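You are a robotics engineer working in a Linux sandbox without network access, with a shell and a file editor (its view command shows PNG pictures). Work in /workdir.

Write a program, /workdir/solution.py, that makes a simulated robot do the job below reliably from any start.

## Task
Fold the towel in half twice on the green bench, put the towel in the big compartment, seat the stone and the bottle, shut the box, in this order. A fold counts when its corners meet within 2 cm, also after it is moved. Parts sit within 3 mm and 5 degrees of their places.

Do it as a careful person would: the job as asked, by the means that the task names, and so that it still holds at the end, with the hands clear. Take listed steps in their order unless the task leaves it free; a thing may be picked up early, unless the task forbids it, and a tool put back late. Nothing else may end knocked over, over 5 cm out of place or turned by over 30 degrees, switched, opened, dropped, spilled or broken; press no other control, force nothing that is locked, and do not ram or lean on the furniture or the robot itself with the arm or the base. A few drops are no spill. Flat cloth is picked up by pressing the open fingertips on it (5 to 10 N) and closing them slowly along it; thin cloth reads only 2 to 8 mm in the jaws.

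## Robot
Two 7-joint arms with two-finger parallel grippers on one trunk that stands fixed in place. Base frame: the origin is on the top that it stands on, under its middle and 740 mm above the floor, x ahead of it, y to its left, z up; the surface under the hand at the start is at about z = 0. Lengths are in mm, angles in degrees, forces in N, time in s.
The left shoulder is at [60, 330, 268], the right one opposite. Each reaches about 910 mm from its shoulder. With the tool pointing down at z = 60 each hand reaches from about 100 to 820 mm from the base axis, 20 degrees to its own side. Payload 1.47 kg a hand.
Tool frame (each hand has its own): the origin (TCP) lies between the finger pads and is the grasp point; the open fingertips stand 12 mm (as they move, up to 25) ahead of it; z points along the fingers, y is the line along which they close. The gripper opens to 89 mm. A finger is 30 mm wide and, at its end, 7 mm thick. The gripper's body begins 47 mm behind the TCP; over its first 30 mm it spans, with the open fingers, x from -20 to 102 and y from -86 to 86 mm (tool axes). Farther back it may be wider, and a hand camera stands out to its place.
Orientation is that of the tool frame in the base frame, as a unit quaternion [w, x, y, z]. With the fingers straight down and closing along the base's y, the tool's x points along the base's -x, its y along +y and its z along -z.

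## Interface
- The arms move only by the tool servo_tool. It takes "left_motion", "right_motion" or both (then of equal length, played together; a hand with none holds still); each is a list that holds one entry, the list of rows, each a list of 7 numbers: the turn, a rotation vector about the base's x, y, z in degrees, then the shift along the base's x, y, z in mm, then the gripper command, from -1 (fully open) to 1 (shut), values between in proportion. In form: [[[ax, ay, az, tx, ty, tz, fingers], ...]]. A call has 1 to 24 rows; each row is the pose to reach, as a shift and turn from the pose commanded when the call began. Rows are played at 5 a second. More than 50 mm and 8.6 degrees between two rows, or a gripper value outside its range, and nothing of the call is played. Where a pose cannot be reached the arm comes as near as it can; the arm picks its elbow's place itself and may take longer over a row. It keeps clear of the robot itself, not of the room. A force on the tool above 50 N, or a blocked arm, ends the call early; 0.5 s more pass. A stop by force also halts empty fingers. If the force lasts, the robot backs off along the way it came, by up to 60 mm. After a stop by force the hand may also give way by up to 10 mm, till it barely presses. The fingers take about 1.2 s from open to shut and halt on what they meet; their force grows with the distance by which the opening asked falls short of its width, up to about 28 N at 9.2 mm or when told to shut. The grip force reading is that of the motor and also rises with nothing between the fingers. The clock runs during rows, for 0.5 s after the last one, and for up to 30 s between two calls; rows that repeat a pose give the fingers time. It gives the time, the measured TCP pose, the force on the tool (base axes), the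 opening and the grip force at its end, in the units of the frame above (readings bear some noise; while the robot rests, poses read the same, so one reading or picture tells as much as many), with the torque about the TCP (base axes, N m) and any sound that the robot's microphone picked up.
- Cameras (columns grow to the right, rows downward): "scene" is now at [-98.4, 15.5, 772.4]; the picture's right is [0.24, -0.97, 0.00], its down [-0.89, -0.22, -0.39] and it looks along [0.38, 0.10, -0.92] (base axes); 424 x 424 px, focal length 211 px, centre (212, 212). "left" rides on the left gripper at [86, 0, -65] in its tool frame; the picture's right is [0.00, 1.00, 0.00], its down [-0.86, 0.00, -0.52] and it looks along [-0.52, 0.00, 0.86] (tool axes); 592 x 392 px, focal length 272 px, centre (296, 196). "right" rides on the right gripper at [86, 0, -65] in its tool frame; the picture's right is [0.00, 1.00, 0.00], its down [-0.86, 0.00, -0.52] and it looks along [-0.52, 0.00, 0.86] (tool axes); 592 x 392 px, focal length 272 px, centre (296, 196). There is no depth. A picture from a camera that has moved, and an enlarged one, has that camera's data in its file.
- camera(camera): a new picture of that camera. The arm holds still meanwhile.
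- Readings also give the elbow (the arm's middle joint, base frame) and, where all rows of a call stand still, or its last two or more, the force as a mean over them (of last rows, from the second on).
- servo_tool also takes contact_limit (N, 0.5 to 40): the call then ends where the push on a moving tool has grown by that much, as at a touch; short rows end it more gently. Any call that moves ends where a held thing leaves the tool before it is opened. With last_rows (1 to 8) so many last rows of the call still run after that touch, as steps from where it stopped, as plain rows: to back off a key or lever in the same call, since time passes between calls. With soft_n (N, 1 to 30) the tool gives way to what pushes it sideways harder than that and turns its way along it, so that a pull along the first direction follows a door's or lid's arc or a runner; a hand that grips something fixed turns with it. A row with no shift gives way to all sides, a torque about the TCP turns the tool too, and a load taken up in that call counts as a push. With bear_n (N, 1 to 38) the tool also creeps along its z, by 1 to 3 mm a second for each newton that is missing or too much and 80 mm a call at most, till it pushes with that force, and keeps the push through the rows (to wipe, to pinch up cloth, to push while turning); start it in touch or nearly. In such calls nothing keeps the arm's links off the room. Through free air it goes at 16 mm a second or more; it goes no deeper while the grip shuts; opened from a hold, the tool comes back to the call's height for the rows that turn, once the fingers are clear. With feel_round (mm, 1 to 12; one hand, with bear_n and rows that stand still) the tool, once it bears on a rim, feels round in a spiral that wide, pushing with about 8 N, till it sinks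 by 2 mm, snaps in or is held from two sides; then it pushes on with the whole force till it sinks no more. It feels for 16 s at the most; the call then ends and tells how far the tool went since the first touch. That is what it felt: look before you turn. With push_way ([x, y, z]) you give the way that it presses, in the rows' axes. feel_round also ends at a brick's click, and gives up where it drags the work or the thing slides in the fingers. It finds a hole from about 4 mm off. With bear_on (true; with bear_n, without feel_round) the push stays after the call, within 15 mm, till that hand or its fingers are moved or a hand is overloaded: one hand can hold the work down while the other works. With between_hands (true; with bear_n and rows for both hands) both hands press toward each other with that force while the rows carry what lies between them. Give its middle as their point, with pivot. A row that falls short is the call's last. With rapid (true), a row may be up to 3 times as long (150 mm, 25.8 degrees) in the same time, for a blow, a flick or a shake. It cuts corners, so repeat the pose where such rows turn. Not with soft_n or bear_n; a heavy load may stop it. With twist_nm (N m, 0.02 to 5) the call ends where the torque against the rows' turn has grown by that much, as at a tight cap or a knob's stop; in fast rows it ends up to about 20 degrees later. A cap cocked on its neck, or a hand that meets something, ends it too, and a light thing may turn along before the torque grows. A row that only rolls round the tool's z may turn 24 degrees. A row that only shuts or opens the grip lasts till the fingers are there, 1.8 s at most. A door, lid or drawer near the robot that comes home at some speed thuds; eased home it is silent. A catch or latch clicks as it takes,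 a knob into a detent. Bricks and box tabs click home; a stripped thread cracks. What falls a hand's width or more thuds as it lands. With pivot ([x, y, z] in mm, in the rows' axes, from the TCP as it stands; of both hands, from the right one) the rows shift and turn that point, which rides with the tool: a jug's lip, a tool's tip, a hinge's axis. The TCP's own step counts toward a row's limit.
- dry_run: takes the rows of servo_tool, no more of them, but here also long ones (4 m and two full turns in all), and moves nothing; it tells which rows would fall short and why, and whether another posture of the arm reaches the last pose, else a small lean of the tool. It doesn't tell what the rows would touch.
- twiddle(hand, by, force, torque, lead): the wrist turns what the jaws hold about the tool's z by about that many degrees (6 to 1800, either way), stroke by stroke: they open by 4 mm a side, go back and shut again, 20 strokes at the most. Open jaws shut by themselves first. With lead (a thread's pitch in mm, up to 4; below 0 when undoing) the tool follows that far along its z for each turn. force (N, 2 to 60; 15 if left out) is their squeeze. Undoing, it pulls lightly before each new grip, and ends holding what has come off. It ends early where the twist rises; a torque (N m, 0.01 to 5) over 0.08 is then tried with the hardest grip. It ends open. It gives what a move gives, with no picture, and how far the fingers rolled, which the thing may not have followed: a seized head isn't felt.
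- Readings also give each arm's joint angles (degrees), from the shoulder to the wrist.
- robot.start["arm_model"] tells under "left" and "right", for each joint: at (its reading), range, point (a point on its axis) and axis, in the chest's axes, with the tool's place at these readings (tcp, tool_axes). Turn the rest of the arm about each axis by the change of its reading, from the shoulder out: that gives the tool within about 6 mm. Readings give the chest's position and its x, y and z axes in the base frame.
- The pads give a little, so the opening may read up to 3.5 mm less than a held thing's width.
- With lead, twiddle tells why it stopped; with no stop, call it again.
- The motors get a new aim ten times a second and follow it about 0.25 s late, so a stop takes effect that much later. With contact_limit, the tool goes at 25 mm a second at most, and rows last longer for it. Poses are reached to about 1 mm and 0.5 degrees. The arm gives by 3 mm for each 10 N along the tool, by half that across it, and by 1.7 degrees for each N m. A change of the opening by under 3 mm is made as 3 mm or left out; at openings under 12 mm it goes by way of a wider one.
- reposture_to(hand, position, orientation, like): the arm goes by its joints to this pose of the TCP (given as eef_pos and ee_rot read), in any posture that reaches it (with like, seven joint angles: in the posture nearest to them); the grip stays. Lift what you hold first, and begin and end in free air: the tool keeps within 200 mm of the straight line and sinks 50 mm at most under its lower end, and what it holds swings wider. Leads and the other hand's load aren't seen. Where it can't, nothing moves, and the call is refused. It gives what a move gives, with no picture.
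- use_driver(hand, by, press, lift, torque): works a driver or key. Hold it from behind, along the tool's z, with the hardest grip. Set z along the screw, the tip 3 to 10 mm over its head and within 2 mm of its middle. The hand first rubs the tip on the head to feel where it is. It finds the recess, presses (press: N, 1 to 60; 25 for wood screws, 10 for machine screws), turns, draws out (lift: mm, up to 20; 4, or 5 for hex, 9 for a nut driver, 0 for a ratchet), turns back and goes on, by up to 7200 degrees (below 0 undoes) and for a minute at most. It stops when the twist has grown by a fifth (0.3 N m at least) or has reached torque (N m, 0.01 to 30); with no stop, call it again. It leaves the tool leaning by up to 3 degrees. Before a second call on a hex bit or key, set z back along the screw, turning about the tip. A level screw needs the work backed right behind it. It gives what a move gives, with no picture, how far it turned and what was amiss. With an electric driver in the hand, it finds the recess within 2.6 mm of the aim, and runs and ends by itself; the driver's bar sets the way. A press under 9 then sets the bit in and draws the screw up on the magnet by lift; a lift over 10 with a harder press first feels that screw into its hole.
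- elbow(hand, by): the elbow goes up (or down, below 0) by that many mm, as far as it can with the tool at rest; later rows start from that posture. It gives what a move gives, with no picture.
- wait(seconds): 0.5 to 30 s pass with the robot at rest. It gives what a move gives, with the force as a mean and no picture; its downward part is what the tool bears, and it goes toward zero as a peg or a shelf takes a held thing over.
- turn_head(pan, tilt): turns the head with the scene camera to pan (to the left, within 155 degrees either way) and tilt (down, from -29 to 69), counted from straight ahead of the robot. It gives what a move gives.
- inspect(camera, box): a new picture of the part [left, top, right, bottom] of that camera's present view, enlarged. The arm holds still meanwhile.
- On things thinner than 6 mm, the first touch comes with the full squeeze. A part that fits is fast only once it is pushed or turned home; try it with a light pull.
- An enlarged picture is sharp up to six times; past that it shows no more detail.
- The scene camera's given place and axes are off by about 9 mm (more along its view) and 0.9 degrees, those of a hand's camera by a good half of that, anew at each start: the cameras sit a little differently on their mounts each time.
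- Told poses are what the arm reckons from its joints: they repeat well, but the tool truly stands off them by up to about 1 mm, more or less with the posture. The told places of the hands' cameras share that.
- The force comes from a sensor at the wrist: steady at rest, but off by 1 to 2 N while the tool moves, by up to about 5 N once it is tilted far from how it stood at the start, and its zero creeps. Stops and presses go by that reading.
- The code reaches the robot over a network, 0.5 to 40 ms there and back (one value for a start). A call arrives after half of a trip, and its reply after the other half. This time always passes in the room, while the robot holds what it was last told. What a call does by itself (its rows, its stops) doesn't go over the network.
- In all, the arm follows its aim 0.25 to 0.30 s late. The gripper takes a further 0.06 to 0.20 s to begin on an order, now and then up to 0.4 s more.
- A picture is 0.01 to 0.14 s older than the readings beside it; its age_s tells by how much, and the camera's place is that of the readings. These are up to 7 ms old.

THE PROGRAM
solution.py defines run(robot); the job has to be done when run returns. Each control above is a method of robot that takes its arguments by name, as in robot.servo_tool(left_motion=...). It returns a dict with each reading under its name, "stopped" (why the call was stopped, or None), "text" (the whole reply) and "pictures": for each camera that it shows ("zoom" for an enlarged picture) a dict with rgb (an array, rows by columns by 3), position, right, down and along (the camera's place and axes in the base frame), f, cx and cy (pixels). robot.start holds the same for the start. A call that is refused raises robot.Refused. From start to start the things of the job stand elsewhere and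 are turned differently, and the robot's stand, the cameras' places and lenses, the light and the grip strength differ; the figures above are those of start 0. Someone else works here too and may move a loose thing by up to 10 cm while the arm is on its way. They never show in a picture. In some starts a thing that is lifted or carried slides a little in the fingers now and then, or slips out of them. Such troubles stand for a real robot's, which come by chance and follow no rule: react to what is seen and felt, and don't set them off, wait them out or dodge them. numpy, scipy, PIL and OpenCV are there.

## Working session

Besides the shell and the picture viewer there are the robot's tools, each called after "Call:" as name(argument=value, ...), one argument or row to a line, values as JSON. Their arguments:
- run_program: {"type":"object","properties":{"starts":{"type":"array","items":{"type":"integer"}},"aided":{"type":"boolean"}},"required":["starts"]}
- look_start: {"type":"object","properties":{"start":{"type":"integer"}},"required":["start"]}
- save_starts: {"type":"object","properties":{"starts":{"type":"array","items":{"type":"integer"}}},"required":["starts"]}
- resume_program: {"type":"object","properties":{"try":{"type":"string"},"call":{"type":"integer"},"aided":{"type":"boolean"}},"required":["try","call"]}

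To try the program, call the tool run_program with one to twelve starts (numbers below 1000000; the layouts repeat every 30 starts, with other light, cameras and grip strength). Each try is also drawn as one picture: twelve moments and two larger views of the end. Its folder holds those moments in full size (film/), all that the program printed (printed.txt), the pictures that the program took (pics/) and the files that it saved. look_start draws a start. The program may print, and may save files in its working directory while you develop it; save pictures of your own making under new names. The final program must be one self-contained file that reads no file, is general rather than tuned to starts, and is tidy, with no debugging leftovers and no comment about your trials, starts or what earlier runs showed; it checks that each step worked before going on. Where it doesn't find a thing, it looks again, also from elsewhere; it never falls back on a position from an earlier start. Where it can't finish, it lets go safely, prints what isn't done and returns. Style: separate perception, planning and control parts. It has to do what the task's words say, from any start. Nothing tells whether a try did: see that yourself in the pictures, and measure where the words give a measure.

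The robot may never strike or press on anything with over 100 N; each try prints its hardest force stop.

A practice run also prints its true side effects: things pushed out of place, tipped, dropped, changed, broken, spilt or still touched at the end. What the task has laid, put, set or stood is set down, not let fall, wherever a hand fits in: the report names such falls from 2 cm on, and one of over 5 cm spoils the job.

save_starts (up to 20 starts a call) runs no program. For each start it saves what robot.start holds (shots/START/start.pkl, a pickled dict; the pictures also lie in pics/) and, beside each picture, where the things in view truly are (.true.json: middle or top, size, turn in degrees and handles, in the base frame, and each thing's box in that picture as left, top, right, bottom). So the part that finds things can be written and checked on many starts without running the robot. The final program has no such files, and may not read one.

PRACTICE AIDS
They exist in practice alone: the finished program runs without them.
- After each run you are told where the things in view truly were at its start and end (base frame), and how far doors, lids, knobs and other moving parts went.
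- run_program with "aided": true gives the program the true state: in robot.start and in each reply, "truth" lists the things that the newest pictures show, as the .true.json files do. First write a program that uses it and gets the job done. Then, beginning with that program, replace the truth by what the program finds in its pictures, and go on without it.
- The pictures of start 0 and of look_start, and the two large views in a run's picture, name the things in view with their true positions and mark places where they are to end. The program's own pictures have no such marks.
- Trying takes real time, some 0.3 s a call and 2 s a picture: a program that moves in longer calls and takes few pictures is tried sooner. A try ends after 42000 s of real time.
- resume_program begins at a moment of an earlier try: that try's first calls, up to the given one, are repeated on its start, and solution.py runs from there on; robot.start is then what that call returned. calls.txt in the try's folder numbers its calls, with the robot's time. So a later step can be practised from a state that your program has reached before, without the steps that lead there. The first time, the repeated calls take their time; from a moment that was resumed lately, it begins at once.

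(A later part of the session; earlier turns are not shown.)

View /workdir/dev/m.png

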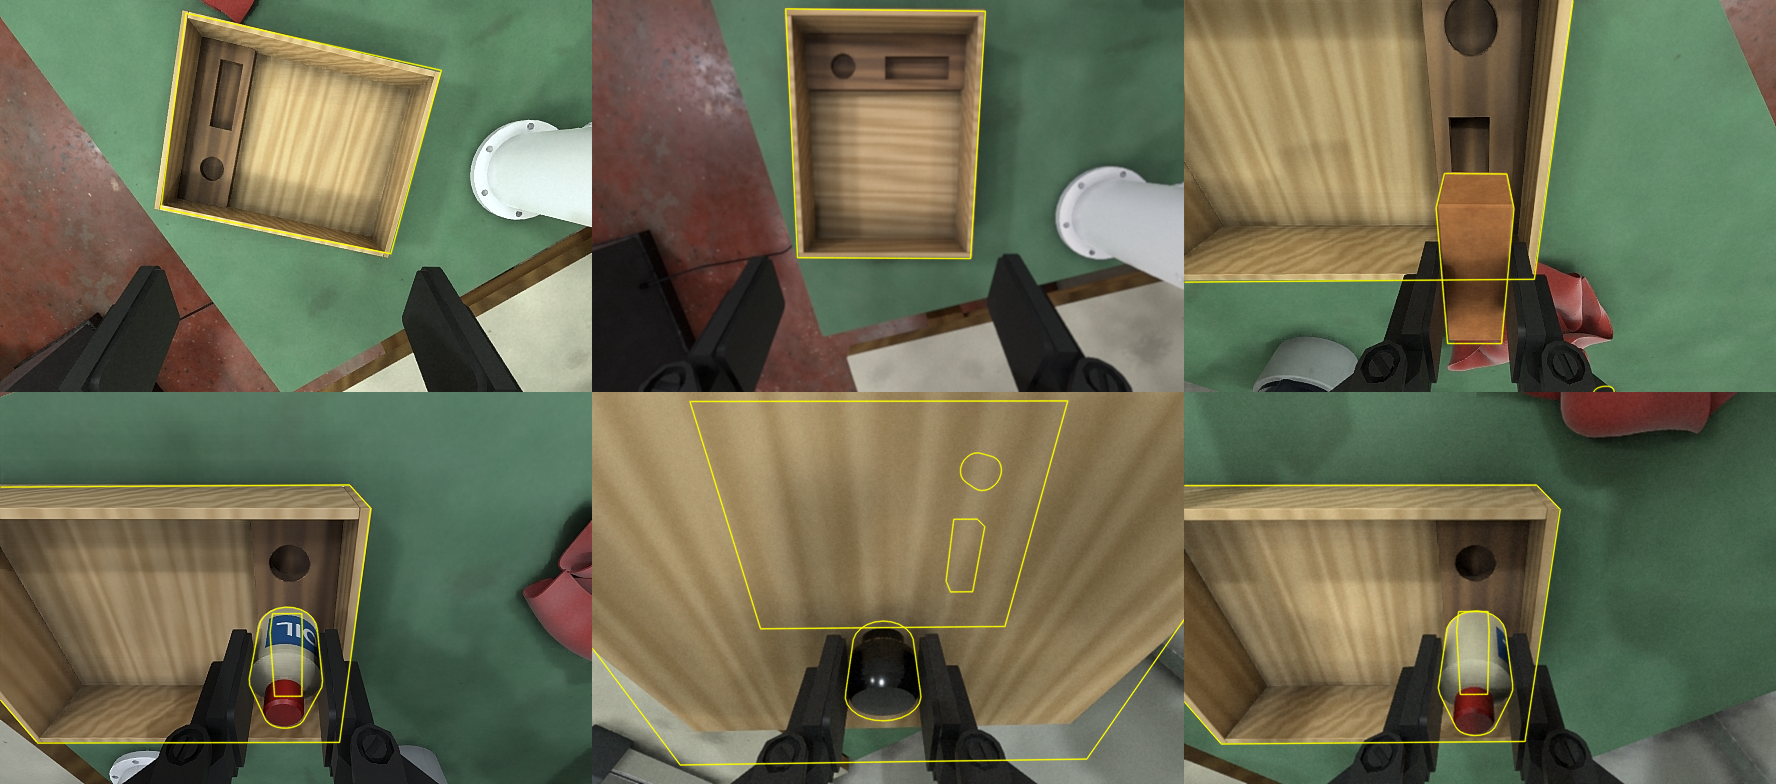

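```bash
cd /workdir/dev && cat > t5.py <<'EOF'
from fake import *
np.set_printoptions(precision=0,suppress=True,linewidth=200)
for s in range(20):
    room,things=room_of(s); out=[]
    for n in ('stone','bottle','lid'):
        if n not in things: continue
        t=things[n]; g,c=grips_of(t); r=room.without(n).with_open_box()
        take=[access(h,t.pose.then(g),r,APPROACH_OPENING,HOVER[n]) for h in HANDS]
        seat=[np.max([access(h,p.then(g),r,GRIP_WIDTH[n]+6,HOVER[n]) for p in seat_poses(n,things['box'])[:1 if n=='bottle' else 2]],0) for h in HANDS]
        f=lambda a:'/'.join(f'{max(-9,x[c==0].max()):.0f}({max(-9,x.max()):.0f})' for x in a)
        out.append(f'{n[0]}{t.centre} take {f(take)} seat {f(seat)}')
    print(s,things['box'].centre,' | '.join(out))
EOF
python3 t5.py
```

```text
0 [ 273. -138.] s[ 38. 120.] take -4(22)/1(22) seat 19(19)/19(19) | b[ 71. 542.] take -4(40)/-9(-9) seat 36(36)/36(36) | l[284. 424.] take 14(40)/-9(24) seat 40(40)/40(40)
1 [ 173. -586.] s[  55. -127.] take 16(40)/-9(40) seat -9(-9)/19(19) | l[391.  21.] take 40(40)/40(40) seat -9(-9)/40(40)
2 [320. 162.] s[ 425. -170.] take 40(40)/40(40) seat 19(19)/19(19) | b[ 346. -352.] take -9(40)/39(40) seat 36(36)/36(36) | l[  41. -532.] take -9(-9)/-9(40) seat 40(40)/40(40)
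3 [260.  81.] s[ 355. -324.] take -9(40)/13(40) seat 19(19)/19(19) | b[ 453. -502.] take -9(-9)/40(40) seat 7(30)/36(36) | l[ 170. -620.] take -9(-9)/40(40) seat 40(40)/40(40)
4 [297. 156.] s[ 435. -209.] take 40(40)/40(40) seat 19(19)/19(19) | b[ 230. -328.] take -9(40)/-9(40) seat 36(36)/36(36) | l[ 255. -597.] take -9(-9)/40(40) seat 40(40)/40(40)
5 [296. 386.] s[411.  -6.] take 40(40)/40(40) seat 19(19)/-9(-9) | b[ 412. -352.] take -9(40)/40(40) seat 13(29)/-9(-9) | l[ 335. -181.] take 40(40)/35(40) seat 20(40)/-9(40)
6 [203.  95.] s[ 477. -340.] take -9(35)/40(40) seat 19(19)/19(19) | b[ 473. -469.] take -9(-9)/40(40) seat 36(36)/36(36) | l[ 307. -517.] take -9(-9)/17(40) seat 40(40)/40(40)
7 [ 303. -247.] s[ 70. 151.] take -9(5)/3(3) seat 19(19)/19(19) | l[407. 464.] take 40(40)/-9(-9) seat 40(40)/31(40)
8 [184. 120.] s[387. -29.] take 40(40)/40(40) seat -9(16)/12(19) | b[ 503. -595.] take -9(-9)/40(40) seat -9(29)/-9(22) | l[ 301. -436.] take -9(20)/-9(40) seat 25(40)/40(40)
9 [263.  93.] s[ 426. -408.] take -9(-9)/40(40) seat 19(19)/19(19) | b[ 289. -273.] take 32(40)/-9(40) seat 36(36)/36(36) | l[ 243. -575.] take -9(-9)/40(40) seat 40(40)/40(40)
10 [250. 142.] s[ 295. -299.] take 25(40)/6(40) seat 19(19)/19(19) | b[ 298. -406.] take -9(34)/18(40) seat 36(36)/36(36) | l[  95. -567.] take -9(-9)/12(40) seat -9(40)/40(40)
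11 [ 259. -557.] s[  17. -143.] take 1(1)/-9(15) seat -9(-9)/9(19) | b[ 27. 167.] take -9(33)/-9(40) seat -9(-9)/-8(30) | l[225.  62.] take 40(40)/40(40) seat -9(-9)/40(40)
12 [322. 188.] s[ 182. -347.] take -9(13)/-9(19) seat 19(19)/19(19) | b[ 434. -297.] take -9(40)/40(40) seat -9(29)/36(36) | l[ 151. -562.] take -9(-9)/18(40) seat 9(40)/40(40)
13 [ 282. -375.] s[319. 101.] take 40(40)/40(40) seat 6(19)/19(19) | b[ 62. 117.] take -3(40)/16(40) seat 24(29)/2(29) | l[274. 273.] take 2(40)/23(40) seat -9(40)/16(40)
14 [ 326. -407.] s[ 75. -78.] take 17(40)/19(40) seat -9(-9)/1(19) | b[310.  62.] take 40(40)/40(40) seat -9(-9)/36(36) | l[362. 231.] take 40(40)/40(40) seat -9(32)/40(40)
15 [220. 124.] s[ 446. -339.] take -9(40)/40(40) seat 13(19)/19(19) | b[ 192. -363.] take -9(13)/-9(28) seat 36(36)/36(36) | l[ 327. -545.] take -9(-9)/40(40) seat 34(40)/40(40)
16 [233.  52.] s[ 459. -191.] take 40(40)/40(40) seat 19(19)/19(19) | b[ 413. -310.] take -9(40)/40(40) seat 36(36)/36(36) | l[ 342. -531.] take -9(-9)/40(40) seat 40(40)/40(40)
17 [ 260. -143.] s[175. 242.] take -9(36)/-9(18) seat 19(19)/19(19) | b[ 52. 232.] take -9(9)/-9(11) seat 36(36)/36(36) | l[367. 524.] take 40(40)/-9(-9) seat 40(40)/40(40)
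18 [217. 109.] s[ 432. -174.] take 40(40)/40(40) seat 19(19)/19(19) | b[ 425. -412.] take -9(12)/40(40) seat 36(36)/36(36) | l[ 289. -551.] take -9(-9)/36(40) seat 39(40)/40(40)
19 [ 255. -574.] s[ 37. 219.] take -9(-9)/-9(-9) seat -9(-9)/19(19) | b[377. -21.] take 40(40)/40(40) seat -9(-9)/36(36) | l[258. 199.] take 11(40)/40(40) seat -9(-9)/40(40)
```

```bash
cd /workdir/dev && cat > t6.py <<'EOF'
from fake import *
np.set_printoptions(precision=0,suppress=True,linewidth=200)
room,things=room_of(19); t=things['stone']; print(t.yaw, room.walls)
r=room.without('stone').with_open_box()
for turn_,op in ((0,56),(180,56),(90,89),(270,89)):
  for p in (0,14,-14,28,-28,42,-42):
    ax=tool_axes(np.array([turn_]),np.array([p])); g=Pose([0,0,5+14*abs(np.sin(np.radians(p)))]-ax[...,2]*tip_length(25 if op<80 else 75),ax); tools=t.pose.then(g)
    out=[]
    for h in HANDS:
        j=np.array([upright_posture(h,tools.shifted(l*UP))[0] for l in (0,90)])
        out.append(f'{h} j{joint_slack(j)} r{reach_slack(j)} room{room_gap(h,j,r.walls)} j6 {j[:,5]}')
    print(turn_,p,things_gap(tools,gripper_points(op),[*r.prisms.values(),*FEET]),*out)
for s in range(20):
    room,things=room_of(s); print(s,[(n[0],round(min(f.distance(t.prism.corners()).min() for f in FEET[:3]))) for n,t in things.items()],end=' ')
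EOF
python3 t6.py
```

```text
171.0 [(array([ 639., -147.]), array([-1., -0.]))]
0 0 [-22.] left j[-90.  -6.] r[-99. 555.] room[-99.   9.] j6 [nan 95.] right j[71. 74.] r[174. 164.] room[9. 9.] j6 [39. 51.]
0 14 [-21.] left j[-90. -90.] r[-99. -99.] room[-99. -99.] j6 [nan nan] right j[56. 59.] r[155. 145.] room[14. 14.] j6 [48. 59.]
0 -14 [-22.] left j[-90. -90.] r[-99. -99.] room[-99. -99.] j6 [nan nan] right j[70. 72.] r[180. 172.] room[11. 11.] j6 [39. 50.]
0 28 [-15.] left j[-5.  2.] r[552. 509.] room[ 6. 24.] j6 [56. 87.] right j[44. 49.] r[129. 122.] room[1. 5.] j6 [59. 69.]
0 -28 [-20.] left j[-7.  1.] r[562. 517.] room[-2. 19.] j6 [57. 89.] right j[71. 72.] r[175. 171.] room[18. 18.] j6 [46. 54.]
0 42 [-7.] left j[6. 9.] r[491. 473.] room[35. 35.] j6 [58. 85.] right j[37. 43.] r[99. 97.] room[-35. -26.] j6 [73. 81.]
0 -42 [-14.] left j[4. 7.] r[501. 482.] room[28. 28.] j6 [58. 86.] right j[74. 74.] r[163. 165.] room[28. 28.] j6 [56. 63.]
180 0 [-22.] left j[-90.  -6.] r[-99. 555.] room[-99.   9.] j6 [nan 95.] right j[71. 74.] r[174. 164.] room[9. 9.] j6 [39. 51.]
180 14 [-22.] left j[-90. -90.] r[-99. -99.] room[-99. -99.] j6 [nan nan] right j[70. 72.] r[180. 172.] room[11. 11.] j6 [39. 50.]
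180 -14 [-21.] left j[-90. -90.] r[-99. -99.] room[-99. -99.] j6 [nan nan] right j[76. 77.] r[155. 145.] room[14. 14.] j6 [48. 59.]
180 28 [-20.] left j[-7.  1.] r[562. 517.] room[-2. 19.] j6 [57. 89.] right j[56. 63.] r[175. 171.] room[18. 18.] j6 [46. 54.]
180 -28 [-15.] left j[-5.  2.] r[552. 509.] room[ 6. 24.] j6 [56. 87.] right j[72. 72.] r[129. 122.] room[1. 5.] j6 [59. 69.]
180 42 [-14.] left j[4. 7.] r[501. 482.] room[28. 28.] j6 [58. 86.] right j[42. 51.] r[163. 165.] room[28. 28.] j6 [56. 63.]
180 -42 [-7.] left j[6. 9.] r[491. 473.] room[35. 35.] j6 [58. 85.] right j[67. 66.] r[99. 97.] room[-35. -26.] j6 [73. 81.]
90 0 [-48.] left j[-90.  -7.] r[-99. 563.] room[-99. -44.] j6 [nan 95.] right j[71. 74.] r[174. 165.] room[-44. -44.] j6 [39. 50.]
90 14 [-31.] left j[-6. -3.] r[556. 508.] room[-22. -22.] j6 [48. 80.] right j[57. 58.] r[234. 229.] room[-22. -22.] j6 [16. 29.]
90 -14 [-52.] left j[-90. -90.] r[-99. -99.] room[-99. -99.] j6 [nan nan] right j[77. 84.] r[108.  98.] room[-61. -61.] j6 [62. 73.]
90 28 [-8.] left j[-4. -4.] r[483. 454.] room[4. 4.] j6 [52. 78.] right j[-90. -90.] r[-99. -99.] room[-99. -99.] j6 [nan nan]
90 -28 [-50.] left j[-90. -90.] r[-99. -99.] room[-99. -99.] j6 [nan nan] right j[63. 64.] r[42. 33.] room[-80. -69.] j6 [87. 97.]
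90 42 [19.] left j[-5. -4.] r[418. 403.] room[-3. 13.] j6 [61. 82.] right j[-90. -90.] r[-99. -99.] room[-99. -99.] j6 [nan nan]
90 -42 [-50.] left j[-90. -90.] r[-99. -99.] room[-99. -99.] j6 [nan nan] right j[-90. -90.] r[-99. -99.] room[-99. -99.] j6 [nan nan]
270 0 [24.] left j[-90.  -7.] r[-99. 563.] room[-99.  -1.] j6 [nan 95.] right j[6. 6.] r[174. 165.] room[-1. -1.] j6 [39. 50.]
270 14 [10.] left j[-90. -90.] r[-99. -99.] room[-99. -99.] j6 [nan nan] right j[4. 4.] r[108.  98.] room[-42. -27.] j6 [62. 73.]
270 -14 [36.] left j[-6.  3.] r[556. 508.] room[16. 28.] j6 [48. 80.] right j[16. 12.] r[234. 229.] room[25. 28.] j6 [16. 29.]
270 28 [-3.] left j[-90. -90.] r[-99. -99.] room[-99. -99.] j6 [nan nan] right j[3. 4.] r[42. 33.] room[-80. -69.] j6 [87. 97.]
270 -28 [37.] left j[ 7. 12.] r[483. 454.] room[41. 51.] j6 [52. 78.] right j[-90. -90.] r[-99. -99.] room[-99. -99.] j6 [nan nan]
270 42 [-12.] left j[-90. -90.] r[-99. -99.] room[-99. -99.] j6 [nan nan] right j[-90. -90.] r[-99. -99.] room[-99. -99.] j6 [nan nan]
270 -42 [38.] left j[19. 22.] r[418. 403.] room[-3. 13.] j6 [61. 82.] right j[-90. -90.] r[-99. -99.] room[-99. -99.] j6 [nan nan]
0 [('b', 94), ('l', 14), ('s', 70), ('b', 134)] 1 [('b', 83), ('l', 238), ('s', 75)] 2 [('b', 137), ('l', 91), ('s', 296), ('b', 208)] 3 [('b', 84), ('l', 90), ('s', 222), ('b', 352)] 4 [('b', 113), ('l', 104), ('s', 292), ('b', 88)] 5 [('b', 86), ('l', 95), ('s', 327), ('b', 271)] 6 [('b', 78), ('l', 108), ('s', 315), ('b', 355)] 7 [('b', 30), ('l', 191), ('s', 82)] 8 [('b', 29), ('l', 53), ('s', 303), ('b', 438)] 9 [('b', 73), ('l', 103), ('s', 274), ('b', 155)] 10 [('b', 48), ('l', 17), ('s', 146), ('b', 173)] 11 [('b', 98), ('l', 52), ('s', 59), ('b', 84)] 12 [('b', 144), ('l', 77), ('s', 22), ('b', 297)] 13 [('b', 80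), ('l', 4), ('s', 244), ('b', 71)] 14 [('b', 96), ('l', 113), ('s', 29), ('b', 251)] 15 [('b', 88), ('l', 114), ('s', 285), ('b', 58)] 16 [('b', 92), ('l', 123), ('s', 320), ('b', 271)] 17 [('b', 45), ('l', 134), ('s', 44), ('b', 21)] 18 [('b', 53), ('l', 89), ('s', 301), ('b', 294)] 19 [('b', 95), ('l', 44), ('s', 43), ('b', 312)] 
```

```bash
cd /workdir && python3 - <<'EOF'
import re
def sub(path, old, new):
    s=open(path).read(); assert s.count(old)==1, (path, old, s.count(old)); open(path,'w').write(s.replace(old,new))
open('dev/ed.py','w').write('''def sub(path, old, new):
    path='/workdir/src/'+path if '/' not in path else path
    s=open(path).read(); assert s.count(old)==1, (path, old[:60], s.count(old)); open(path,'w').write(s.replace(old,new))
def between(path, start, end, new):
    path='/workdir/src/'+path if '/' not in path else path
    s=open(path).read(); assert s.count(start)==1,(path,start,s.count(start)); i=s.index(start); j=s.index(end,i+1) if end else len(s)
    open(path,'w').write(s[:i]+new+s[j:])
''')
import sys; sys.path.insert(0,'dev')
from ed import *
sub('a_head.py','''"lid": cuboid(202, 264, 4, 11)''','''"lid": cuboid(202, 264, 6, 11)''')
sub('a_head.py','''SEATS = {"stone": (37.6, 88.15, BOX_FLOOR), "bottle": (-50.05, 89.9, BOX_FLOOR), "lid": (0.0, 0.0, 58.0)}''',
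'''SEATS = {"stone": (37.6, 88.15, 8.0), "bottle": (-50.05, 89.9, 8.0), "lid": (0.0, 0.0, 56.0)}
POCKETS = {"stone": cuboid(76.6, 26.4, 12, 12) + SEATS["stone"], "bottle": drum(14.8, 12, 12) + SEATS["bottle"]}''')
sub('a_head.py','''FEET = [disc((60, 330), 63, 268), disc((60, -330), 63, 268), disc((0, 0), 46, 100),
        disc((-15, 330), 25, 60), disc((-15, -330), 25, 60)]''','''FEET = [disc((x, side * 330), radius, height) for x, radius, height in ((60, 63, 14), (60, 50, 268), (-15, 25, 60))
        for side in (1, -1)] + [disc((0, 0), 46, 100)]''')
sub('a_head.py','''        return Pose(self.outward(local.point), self.axes @ local.axes)''','''        return Pose(self.point + (self.axes @ local.point[..., None])[..., 0], self.axes @ local.axes)''')
between('e_arm.py','def gripper_points','def arm_chain','''def gripper_points(opening):
    """Points on the skin of the fingers, their linkage, the gripper's body and its camera, in tool axes."""
    tip, half = tip_length(opening), opening / 2
    side = [(14, half + 6, tip), (15, half + 12.5, tip - 10), (15, half + 12.5, tip - 28), (15, half + 15, tip - 45),
            (12, half + 30, tip - 54), (12, 50 + 0.4 * opening, -38), (26, 50, -47), (26, 0, -47)]
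    points = [(x * sx, y * sy, z) for x, y, z in side for sx in (-1, 0, 1) for sy in (-1, 1)]
    points += [(x, y, -49) for x in (70, 102) for y in (-16, 16)]
    return np.stack([np.stack(np.broadcast_arrays(*point, tip)[:3], -1) for point in points], -2)


''')
between('c_edges.py','    mount, support = fit_edges(np.zeros(6), np.repeat([3.0, 0.35], 3)','def scene_camera_mount','''    fits = [fit_edges([0, down, along, 0, 0, 0], np.repeat([3.0, 0.35], 3), lambda _: outlines, (20, 10, 5, 2))
            for down, along in ((0, 0), (0, 6), (0, -6), (3, 6), (-3, -6))]
    mount, support = max(fits, key=lambda fit: fit[1])
    return mount if support > 0.7 else None


''')
sub('c_edges.py','''def fit_held(view, tool, thing):''','''def fit_pocket(view, box, name, held):
    """The box, moved so that its rim and a thing's pocket lie where a view from just above shows them."""
    cover = np.zeros(view.greenness.shape, np.uint8)
    cv2.fillConvexPoly(cover, cv2.convexHull(view.project(held.pose.outward(HULLS[name])).round().astype(np.int32)), 1)
    hidden = ndimage.binary_dilation(cover | view.material("finger"), iterations=5)
    parts = [(HULLS["box"], view.greenness), (POCKETS[name], 60 * np.log(view.rgb.mean(-1) + 4))]

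    def outlines(values):
        for hull, image in parts:
            edges = silhouette(view, standing(values[:2], values[2]), hull)
            yield view, np.where(hidden, np.nan, image), lambda trial, edges=edges: view.project(standing(trial[:2], trial[2]).outward(edges))

    place, support = fit_edges((*box.centre, box.yaw), np.array([1.0, 1.0, 0.1]), outlines, (8, 4, 2))
    return Thing("box", standing(place[:2], place[2])) if support > 0.25 else None


def fit_held(view, tool, thing):''')
sub('c_edges.py','view.material("dark") & view.material("grey"), iterations=3','view.material("finger"), iterations=3')
sub('b_view.py','''        if name == "grey":''','''        if name == "finger":
            return ndimage.binary_opening(self.material("dark") & self.material("grey"), iterations=2)
        if name == "grey":''')

between('g_parts.py','HOVER =','def looking_posture','''HOVER = {"stone": 90.0, "bottle": 90.0, "lid": 110.0}
FINGER_ROOM = 26.0


''')
between('g_parts.py','def grips_of',None,'''def grips_of(thing, seating):
    """The ways to hold a thing: poses of the tool in the thing's axes, the widths held and a cost for each."""
    if not thing.upright:
        ways = [] if seating else [(0, -28, 28), (0, -22, 28), (180, 28, 28), (180, 45, 28), (180, 60, 28)]
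    elif thing.name != "stone":
        ways = itertools.product(range(0, 360, 15), (0, 14, -14, 28, -28, 42, -42)[:5 if seating else 7], [28])
    elif seating:
        ways = itertools.product((0, 180), (0, 8, -8, 16, -16), [25])
    else:
        ways = [(yaw, pitch, 75 if yaw % 180 else 25) for yaw in range(0, 360, 90) for pitch in range(-42, 43, 7)]
    yaws, pitches, widths = np.array(list(ways), float).reshape(-1, 3).T
    lowest = 17.0 if thing.name == "lid" else 14.0 if seating or not thing.upright else 6.0
    tips = (lowest + 14.0 * np.abs(np.sin(np.radians(pitches))))[:, None] * UP
    axes = tool_axes(yaws, pitches)
    return Pose(tips - axes[..., 2] * tip_length(widths)[:, None], axes), widths, np.abs(pitches) + 0.4 * (widths - 25)


def access(hand, tools, room, opening, hover):
    """How well the hand gets down to each of these poses; positive where it can."""
    points = gripper_points(np.minimum(opening, FULL_OPENING))
    margin = np.minimum(3 * things_gap(tools, points, [*room.prisms.values(), *FEET]), 40.0)
    margin[things_gap(tools, points, [disc((0, 0), 2000.0)]) < 1.5] = -1.0
    for lift in (0.0, hover):
        joints = upright_posture(hand, tools.shifted(lift * UP))
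        pair = {hand: joints, other(hand): resting_posture(other(hand))}
        margin = np.min([margin, 3 * (joint_slack(joints) - 2), reach_slack(joints), room_gap(hand, joints, room.walls) - 5,
                         arms_gap(pair["left"], pair["right"]) - 20, np.nan_to_num(3 * (joints[..., 5] - 6))], 0)
    return margin


def seat_poses(name, box):
    """The poses in which a thing sits in its place; round and even things have several."""
    yaws = np.arange(0, 360, 15 if name == "bottle" else 180)
    return box.pose.then(Pose(np.tile(SEATS[name], (len(yaws), 1)), turn(2, yaws)))


@dataclass
class Carry:
    hand: str
    grip: Pose
    width: float
    goal: Pose
    worth: float


def plan_carry(thing, goals, room, goal_costs=0.0, seating=False):
    """The best hand and grip to take a thing to one of `goals`, or None."""
    grips, widths, costs = grips_of(thing, seating)
    room = room.without(thing.name).with_open_box()
    best = None
    for hand in HANDS if len(widths) else ():
        taking = access(hand, thing.pose.then(grips), room, widths + FINGER_ROOM, HOVER[thing.name])
        for index in sorted(np.flatnonzero(taking > 0), key=lambda index: costs[index] - taking[index])[:40]:
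            if best and best.worth >= taking[index] - costs[index] + 25 - np.min(goal_costs):
                break
            setting = access(hand, goals.then(grips[index]), room, widths[index] + 8, HOVER[thing.name])
            worth = np.where(setting > 0, 2 * np.minimum(setting, 15) + taking[index] - costs[index] - goal_costs, -np.inf)
            if worth.max() > (best.worth if best else -np.inf):
                best = Carry(hand, grips[index], widths[index], goals[worth.argmax()], worth.max())
    return best


def plan_seating(thing, box, room):
    return plan_carry(thing, seat_poses(thing.name, box), room, seating=True)


def free_poses(thing, room, cost_of):
    """Upright poses of a thing on free parts of the bench and their costs, the cheapest first.

    `cost_of` judges the points that the thing would cover.
    """
    big = thing.name == "lid"
    yaws, spots = thing.yaw + np.arange(0, 360, 15 if big else 45), room.bench.lattice(20 if big else 35)
    poses = standing(np.tile(spots, (len(yaws), 1)), np.repeat(yaws, len(spots)))
    outline = Thing(thing.name, standing((0, 0), 0)).prism.lattice(50)
    points = poses.point[:, None, :2] + outline @ np.swapaxes(poses.axes[:, :2, :2], 1, 2)
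    clearance = room.without(thing.name).clearance(points).min(1)
    free = np.flatnonzero(clearance > (12 if big else 35))
    costs = cost_of(points[free]) - 0.3 * clearance[free].clip(max=30 if big else 80)
    return poses[free[np.argsort(costs)]], np.sort(costs)


def plan_relay(thing, box, room):
    """A carry to a spot on the bench from which one hand can take the thing to its seat."""
    near, far = sorted((point[:2] for point in SHOULDER.values()), key=lambda point: norm(point - box.centre))

    def cost_of(points):
        spots = points.mean(1)
        return 0.2 * ((np.abs(norm(spots - near) - 430) - 110).clip(0) + (norm(spots - far) - 600).clip(0))

    goals, costs = free_poses(thing, room, cost_of)
    for first in range(0, min(len(costs), 1500), 150):
        carry = plan_carry(thing, goals[first:first + 150], room, costs[first:first + 150])
        if carry and plan_seating(Thing(thing.name, carry.goal), box, room):
            return carry
    return None
''')
sub('h_control.py','''            if "as much as was asked" in stopped:
                return True''','''            if "as much as was asked" in stopped or "feel_round" in options:
                return True''')
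sub('h_control.py','''        if not {"box", "lid"} <= set(prisms):
            prisms["unseen"] = replace(self.bench, height=65.0)
''','')
sub('h_control.py','''self.room.without("unseen", "towel")''','''self.room.without("towel")''')
sub('f_route.py','''    prisms = [*room.prisms.values(), disc((0, 0), 2000.0)]''','''    prisms = [*room.prisms.values(), disc((0, 0), 2000.0, HULLS["box"][:, 2].max())]''')
EOF
cat > src/i_parts.py <<'EOF'


class Packer:
    """Handles the stone, the bottle and the lid."""

    def __init__(self, place):
        self.place, self.arms, self.eyes = place, place.arms, place.eyes
        self.hand = self.name = self.hold = self.width = self.first_slide = None

    @property
    def held(self):
        return Thing(self.name, self.arms.pose(self.hand).then(self.hold))

    def _check_grip(self):
        if not -5.0 < self.arms.width(self.hand) - self.width < 3.0:
            raise Trouble(f"the {self.name} is not in the fingers")

    def _approach(self, name, plan):
        """Takes a hand over a thing till a look from there bears out where it is. Returns the carry."""
        place, arms = self.place, self.arms
        place.measure(name)
        for _ in range(4):
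            before = place.things[name]
            carry = plan(before)
            if carry is None:
                raise Trouble(f"no hand gets at the {name}")
            place.rest(other(carry.hand))
            place.travel(carry.hand, before.pose.then(carry.grip).shifted(HOVER[name] * UP))
            arms.open(carry.hand)
            if not place.recognise(self.eyes.look(carry.hand), name):
                place.measure(name)
            elif norm(place.things[name].centre - before.centre) < 8 and abs(wrap(place.things[name].yaw - before.yaw)) < 8:
                return carry
        raise Trouble(f"the {name} does not stay put")

    def _take(self, name, plan):
        """Takes a thing as `plan(thing)` says and brings it over its goal."""
        arms, carry = self.arms, self._approach(name, plan)
        hand, thing = carry.hand, self.place.things[name]
        arms.opening[hand] = min(carry.width + FINGER_ROOM, FULL_OPENING)
        arms.settle(hand, thing.pose.then(carry.grip).shifted(42.0 * UP))
        if arms.shift(hand, -42.0 * UP, step=6.0, contact_limit=6.0):
            raise Trouble(f"the fingers met something beside the {name}")
        self.hand, self.name, self.width = hand, name, carry.width
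        arms.grip({hand: 0.0})
        self.hold = Pose(arms.pose(hand).inward(thing.pose.point) * [1, 0, 1], carry.grip.axes.T)
        self._check_grip()
        self.first_slide, _ = fit_held(self.eyes.look(hand), arms.pose(hand), self.held)
        arms.shift(hand, HOVER[name] * UP, step=20.0)
        self._check_grip()
        self.place.travel(hand, carry.goal.then(carry.grip).shifted(HOVER[name] * UP), self.held)
        return carry

    def _look_at_hold(self):
        """Takes into account how the thing has slid in the fingers. Returns the picture."""
        self._check_grip()
        view = self.eyes.look(self.hand)
        slide, support = fit_held(view, self.arms.pose(self.hand), self.held)
        return view

    def _height_over(self, goal):
        self._check_grip()
        return self.held.pose.point[2] - goal.point[2]

    def _lower(self, goal, drop):
        """Brings the thing down from `drop` above `goal` till it touches."""
        self.arms.settle(self.hand, goal.then(self.hold.inverse()).shifted(drop * UP))
        self.arms.shift(self.hand, -(drop + 6.0) * UP, step=3.0, contact_limit=4.0)

    def _work_in(self, goal):
        """Feels for the pocket and presses the thing home. Returns whether it has gone all the way down."""
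        arms, hand = self.arms, self.hand
        for options in ({"feel_round": 5.0}, {"soft_n": 1.5}, {"soft_n": 1.5}, None):
            note("high", self._height_over(goal), arms.force(hand), self.held.pose.point - goal.point)
            if self._height_over(goal) < 1.5:
                return True
            if options:
                arms.play({hand: [arms.aim[hand]] * 8}, bear_n=12.0, push_way=[0.0, 0.0, -1.0], **options)
        return False

    def _let_go(self):
        arms, hand = self.arms, self.hand
        self.place.things[self.name] = self.held
        arms.grip({hand: self.width + 8.0})
        self.name = None
        arms.shift(hand, 85.0 * UP, step=30.0)

    def put_aside(self, name, plan):
        carry = self._take(name, plan)
        self._look_at_hold()
        self._lower(carry.goal, 14.0)
        self._let_go()

    def seat(self, name):
        place = self.place

        def to_seat(thing):
            return plan_seating(thing, place.things["box"], place.room)

        place.measure("box")
        if not to_seat(place.measure(name)):
            self.put_aside(name, lambda thing: plan_relay(thing, place.things["box"], place.room))
        goal = self._take(name, to_seat).goal
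        view = self._look_at_hold()
        box = name in POCKETS and fit_pocket(view, place.things["box"], name, self.held)
        if box:
            note("box again", box.centre - place.things["box"].centre, box.yaw - place.things["box"].yaw)
            goal = box.pose.then(place.things["box"].pose.inverse().then(goal))
            place.things["box"] = box
        self._lower(goal, 26.0)
        self._work_in(goal)
        self.eyes.look(self.hand)
        self._let_go()
        self.eyes.look(self.hand)
EOF
python3 - <<'EOF'
import sys; sys.path.insert(0,'/workdir/dev')
from ed import *
sub('h_control.py','''                if arms.opening[hand] < FULL_OPENING - 0.5:
                    arms.grip({hand: FULL_OPENING})
''','''                arms.open(hand)
''')
sub('h_control.py','''    def reposture(self''','''    def open(self, hand):
        if self.opening[hand] < FULL_OPENING - 0.5:
            self.grip({hand: FULL_OPENING})

    def reposture(self''')
sub('/workdir/dev/tail.py',"""            return out
        return call""","""                pk = _S.get('packer')
                if pk and pk.name and out.get('truth'):
                    t = [t for t in out['truth'] if t['name'] == NAMES[pk.name]]
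                    if t:
                        t = t[0]; c = pk.held.pose.outward([0, 0, t['size'][2] / 2])
                        note('INHAND', pk.name, (np.array(t['centre']) - c) @ p.arms.pose(pk.hand).axes, 'yaw', 0 if pk.name == 'bottle' else wrap(t['yaw'] - pk.held.yaw, 180), 'tilt', t['tilt'], 'w', p.arms.width(pk.hand))
            return out
        return call
NAMES = {'box': 'cleaning kit box', 'lid': 'kit box lid', 'stone': 'oilstone', 'bottle': 'dropper bottle'}""")
sub('/workdir/dev/rigid.py',"packer = Packer(place)","packer = _S['packer'] = Packer(place)")
EOF
cat > dev/t1.py <<'EOF'
from fake import *
import time
pitch=lambda c:f'{np.degrees(np.arccos(-c.grip.axes[2,2])):.0f}deg w{c.width:.0f}'
for s in range(20):
    room,things=room_of(s); out=[]; t0=time.time()
    for n in ('stone','bottle','lid'):
        if n not in things: continue
        c=plan_seating(things[n],things['box'],room)
        if c: out.append(f'{n} {c.hand[0]} {c.worth:.0f} {pitch(c)}')
        else:
            c=plan_relay(things[n],things['box'],room); out.append(f'{n} RELAY '+(f'{c.hand[0]} {c.worth:.0f} {pitch(c)} {c.goal.point[:2].round()}' if c else 'NONE'))
        room=room.without(n)
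    print(s,out,round(time.time()-t0,1))
EOF
python3 dev/build.py dev/tail.py dev/rigid.py && cd dev && python3 t1.py && python3 t3.py 034_start4 | head -4
```

```text
0 ['stone r 42 16deg w25', 'bottle l 51 14deg w28', 'lid l 55 14deg w28'] 0.1
1 ['stone r 38 16deg w25', 'lid r 69 0deg w28'] 0.2
2 ['stone l 70 0deg w25', 'bottle r 68 0deg w28', 'lid r 46 14deg w28'] 0.1
3 ['stone l 54 16deg w25', 'bottle r 69 0deg w28', 'lid r 69 0deg w28'] 0.1
4 ['stone l 70 0deg w25', 'bottle l 38 28deg w28', 'lid r 69 0deg w28'] 0.1
5 ['stone l 70 0deg w25', 'bottle l 41 28deg w28', 'lid l 69 0deg w28'] 0.3
6 ['stone r 70 0deg w25', 'bottle r 69 0deg w28', 'lid r 55 14deg w28'] 0.1
7 ['stone r 36 8deg w25', 'lid l 69 0deg w28'] 0.1
8 ['stone r 64 0deg w25', 'bottle RELAY r 91 0deg w28 [ -73. -119.]', 'lid r 55 14deg w28'] 1.8
9 ['stone r 70 0deg w25', 'bottle l 61 0deg w28', 'lid r 69 0deg w28'] 0.1
10 ['stone l 62 8deg w25', 'bottle r 55 14deg w28', 'lid r 55 14deg w28'] 0.1
11 ['stone r 28 8deg w25', 'bottle r 41 28deg w28', 'lid r 69 0deg w28'] 0.4
12 ['stone RELAY r 56 35deg w25 [269. -95.]', 'bottle r 69 0deg w28', 'lid r 55 14deg w28'] 0.2
13 ['stone r 70 0deg w25', 'bottle r 55 14deg w28', 'lid r 55 14deg w28'] 0.1
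14 ['stone r 46 16deg w25', 'bottle r 69 0deg w28', 'lid r 69 0deg w28'] 0.5
15 ['stone r 70 0deg w25', 'bottle r 27 28deg w28', 'lid r 69 0deg w28'] 0.1
16 ['stone l 70 0deg w25', 'bottle r 69 0deg w28', 'lid r 69 0deg w28'] 0.1
17 ['stone l 17 16deg w25', 'bottle l 11 28deg w28', 'lid l 69 0deg w28'] 0.1
18 ['stone l 70 0deg w25', 'bottle r 69 0deg w28', 'lid r 69 0deg w28'] 0.1
19 ['stone RELAY l 23 42deg w25 [239. -49.]', 'bottle r 69 0deg w28', 'lid r 69 0deg w28'] 0.6
034_start4 v012.pkl right [ 3.25  3.9  -6.7   0.14 -0.11 -0.14] lid [-0.55 -0.83] 0.2 s1.00 bottle [-1.09 -1.03] -20.6 s0.44
034_start4 v014.pkl right [ 3.43  3.83 -6.26  0.06 -0.15 -0.07] lid [-0.03 -0.6 ] 0.1 s1.00 bottle [-0.96  0.05] -28.6 s0.64
034_start4 v017.pkl left [ 1.97 -1.29  5.77  0.3   0.37 -0.36] box [-0.69 -0.14] -0.4 s1.00
034_start4 v018.pkl left [ 2.14 -1.16  5.89  0.28  0.35 -0.29] box [-0.64  0.13] -0.5 s1.00
```

```bash
cd /workdir && python3 - <<'EOF'
import sys; sys.path.insert(0,'/workdir/dev')
from ed import *
sub('g_parts.py','''        for index in sorted(np.flatnonzero(taking > 0), key=lambda index: costs[index] - taking[index])[:40]:
''','''        usable = sorted(np.flatnonzero(taking > 0), key=lambda index: costs[index] - taking[index])
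        for index in usable[:4500 // len(goals.point)]:
''')
sub('g_parts.py','''        return 0.2 * ((np.abs(norm(spots - near) - 430) - 110).clip(0) + (norm(spots - far) - 600).clip(0))''',
'''        excess = [np.abs(norm(spots - near) - 430) - 110, np.abs(norm(spots - far) - 460) - 140, 200 - spots[:, 0]]
        return 0.2 * np.clip(excess, 0, None).sum(0)''')
EOF
python3 dev/build.py dev/tail.py dev/rigid.py && cd dev && python3 t1.py | grep -i relay
cat > /workdir/dev/logs.sh <<'EOF'
#!/bin/bash
# logs.sh PATTERN [RUN]
cd /workdir; r=${2:-$(ls -d runs/*_start* | tail -1 | cut -c6-8)}
for d in $(ls -dv runs/${r}_start*); do echo "== ${d#runs/}"; grep -E "$1" $d/log.txt | cut -c1-${W:-200}; done
EOF
chmod +x /workdir/dev/logs.sh
```

```text
12 ['stone RELAY r 56 35deg w25 [ 372. -100.]', 'bottle r 69 0deg w28', 'lid r 55 14deg w28'] 0.2
19 ['stone RELAY l 23 42deg w25 [239. -49.]', 'bottle r 69 0deg w28', 'lid r 69 0deg w28'] 1.2
```

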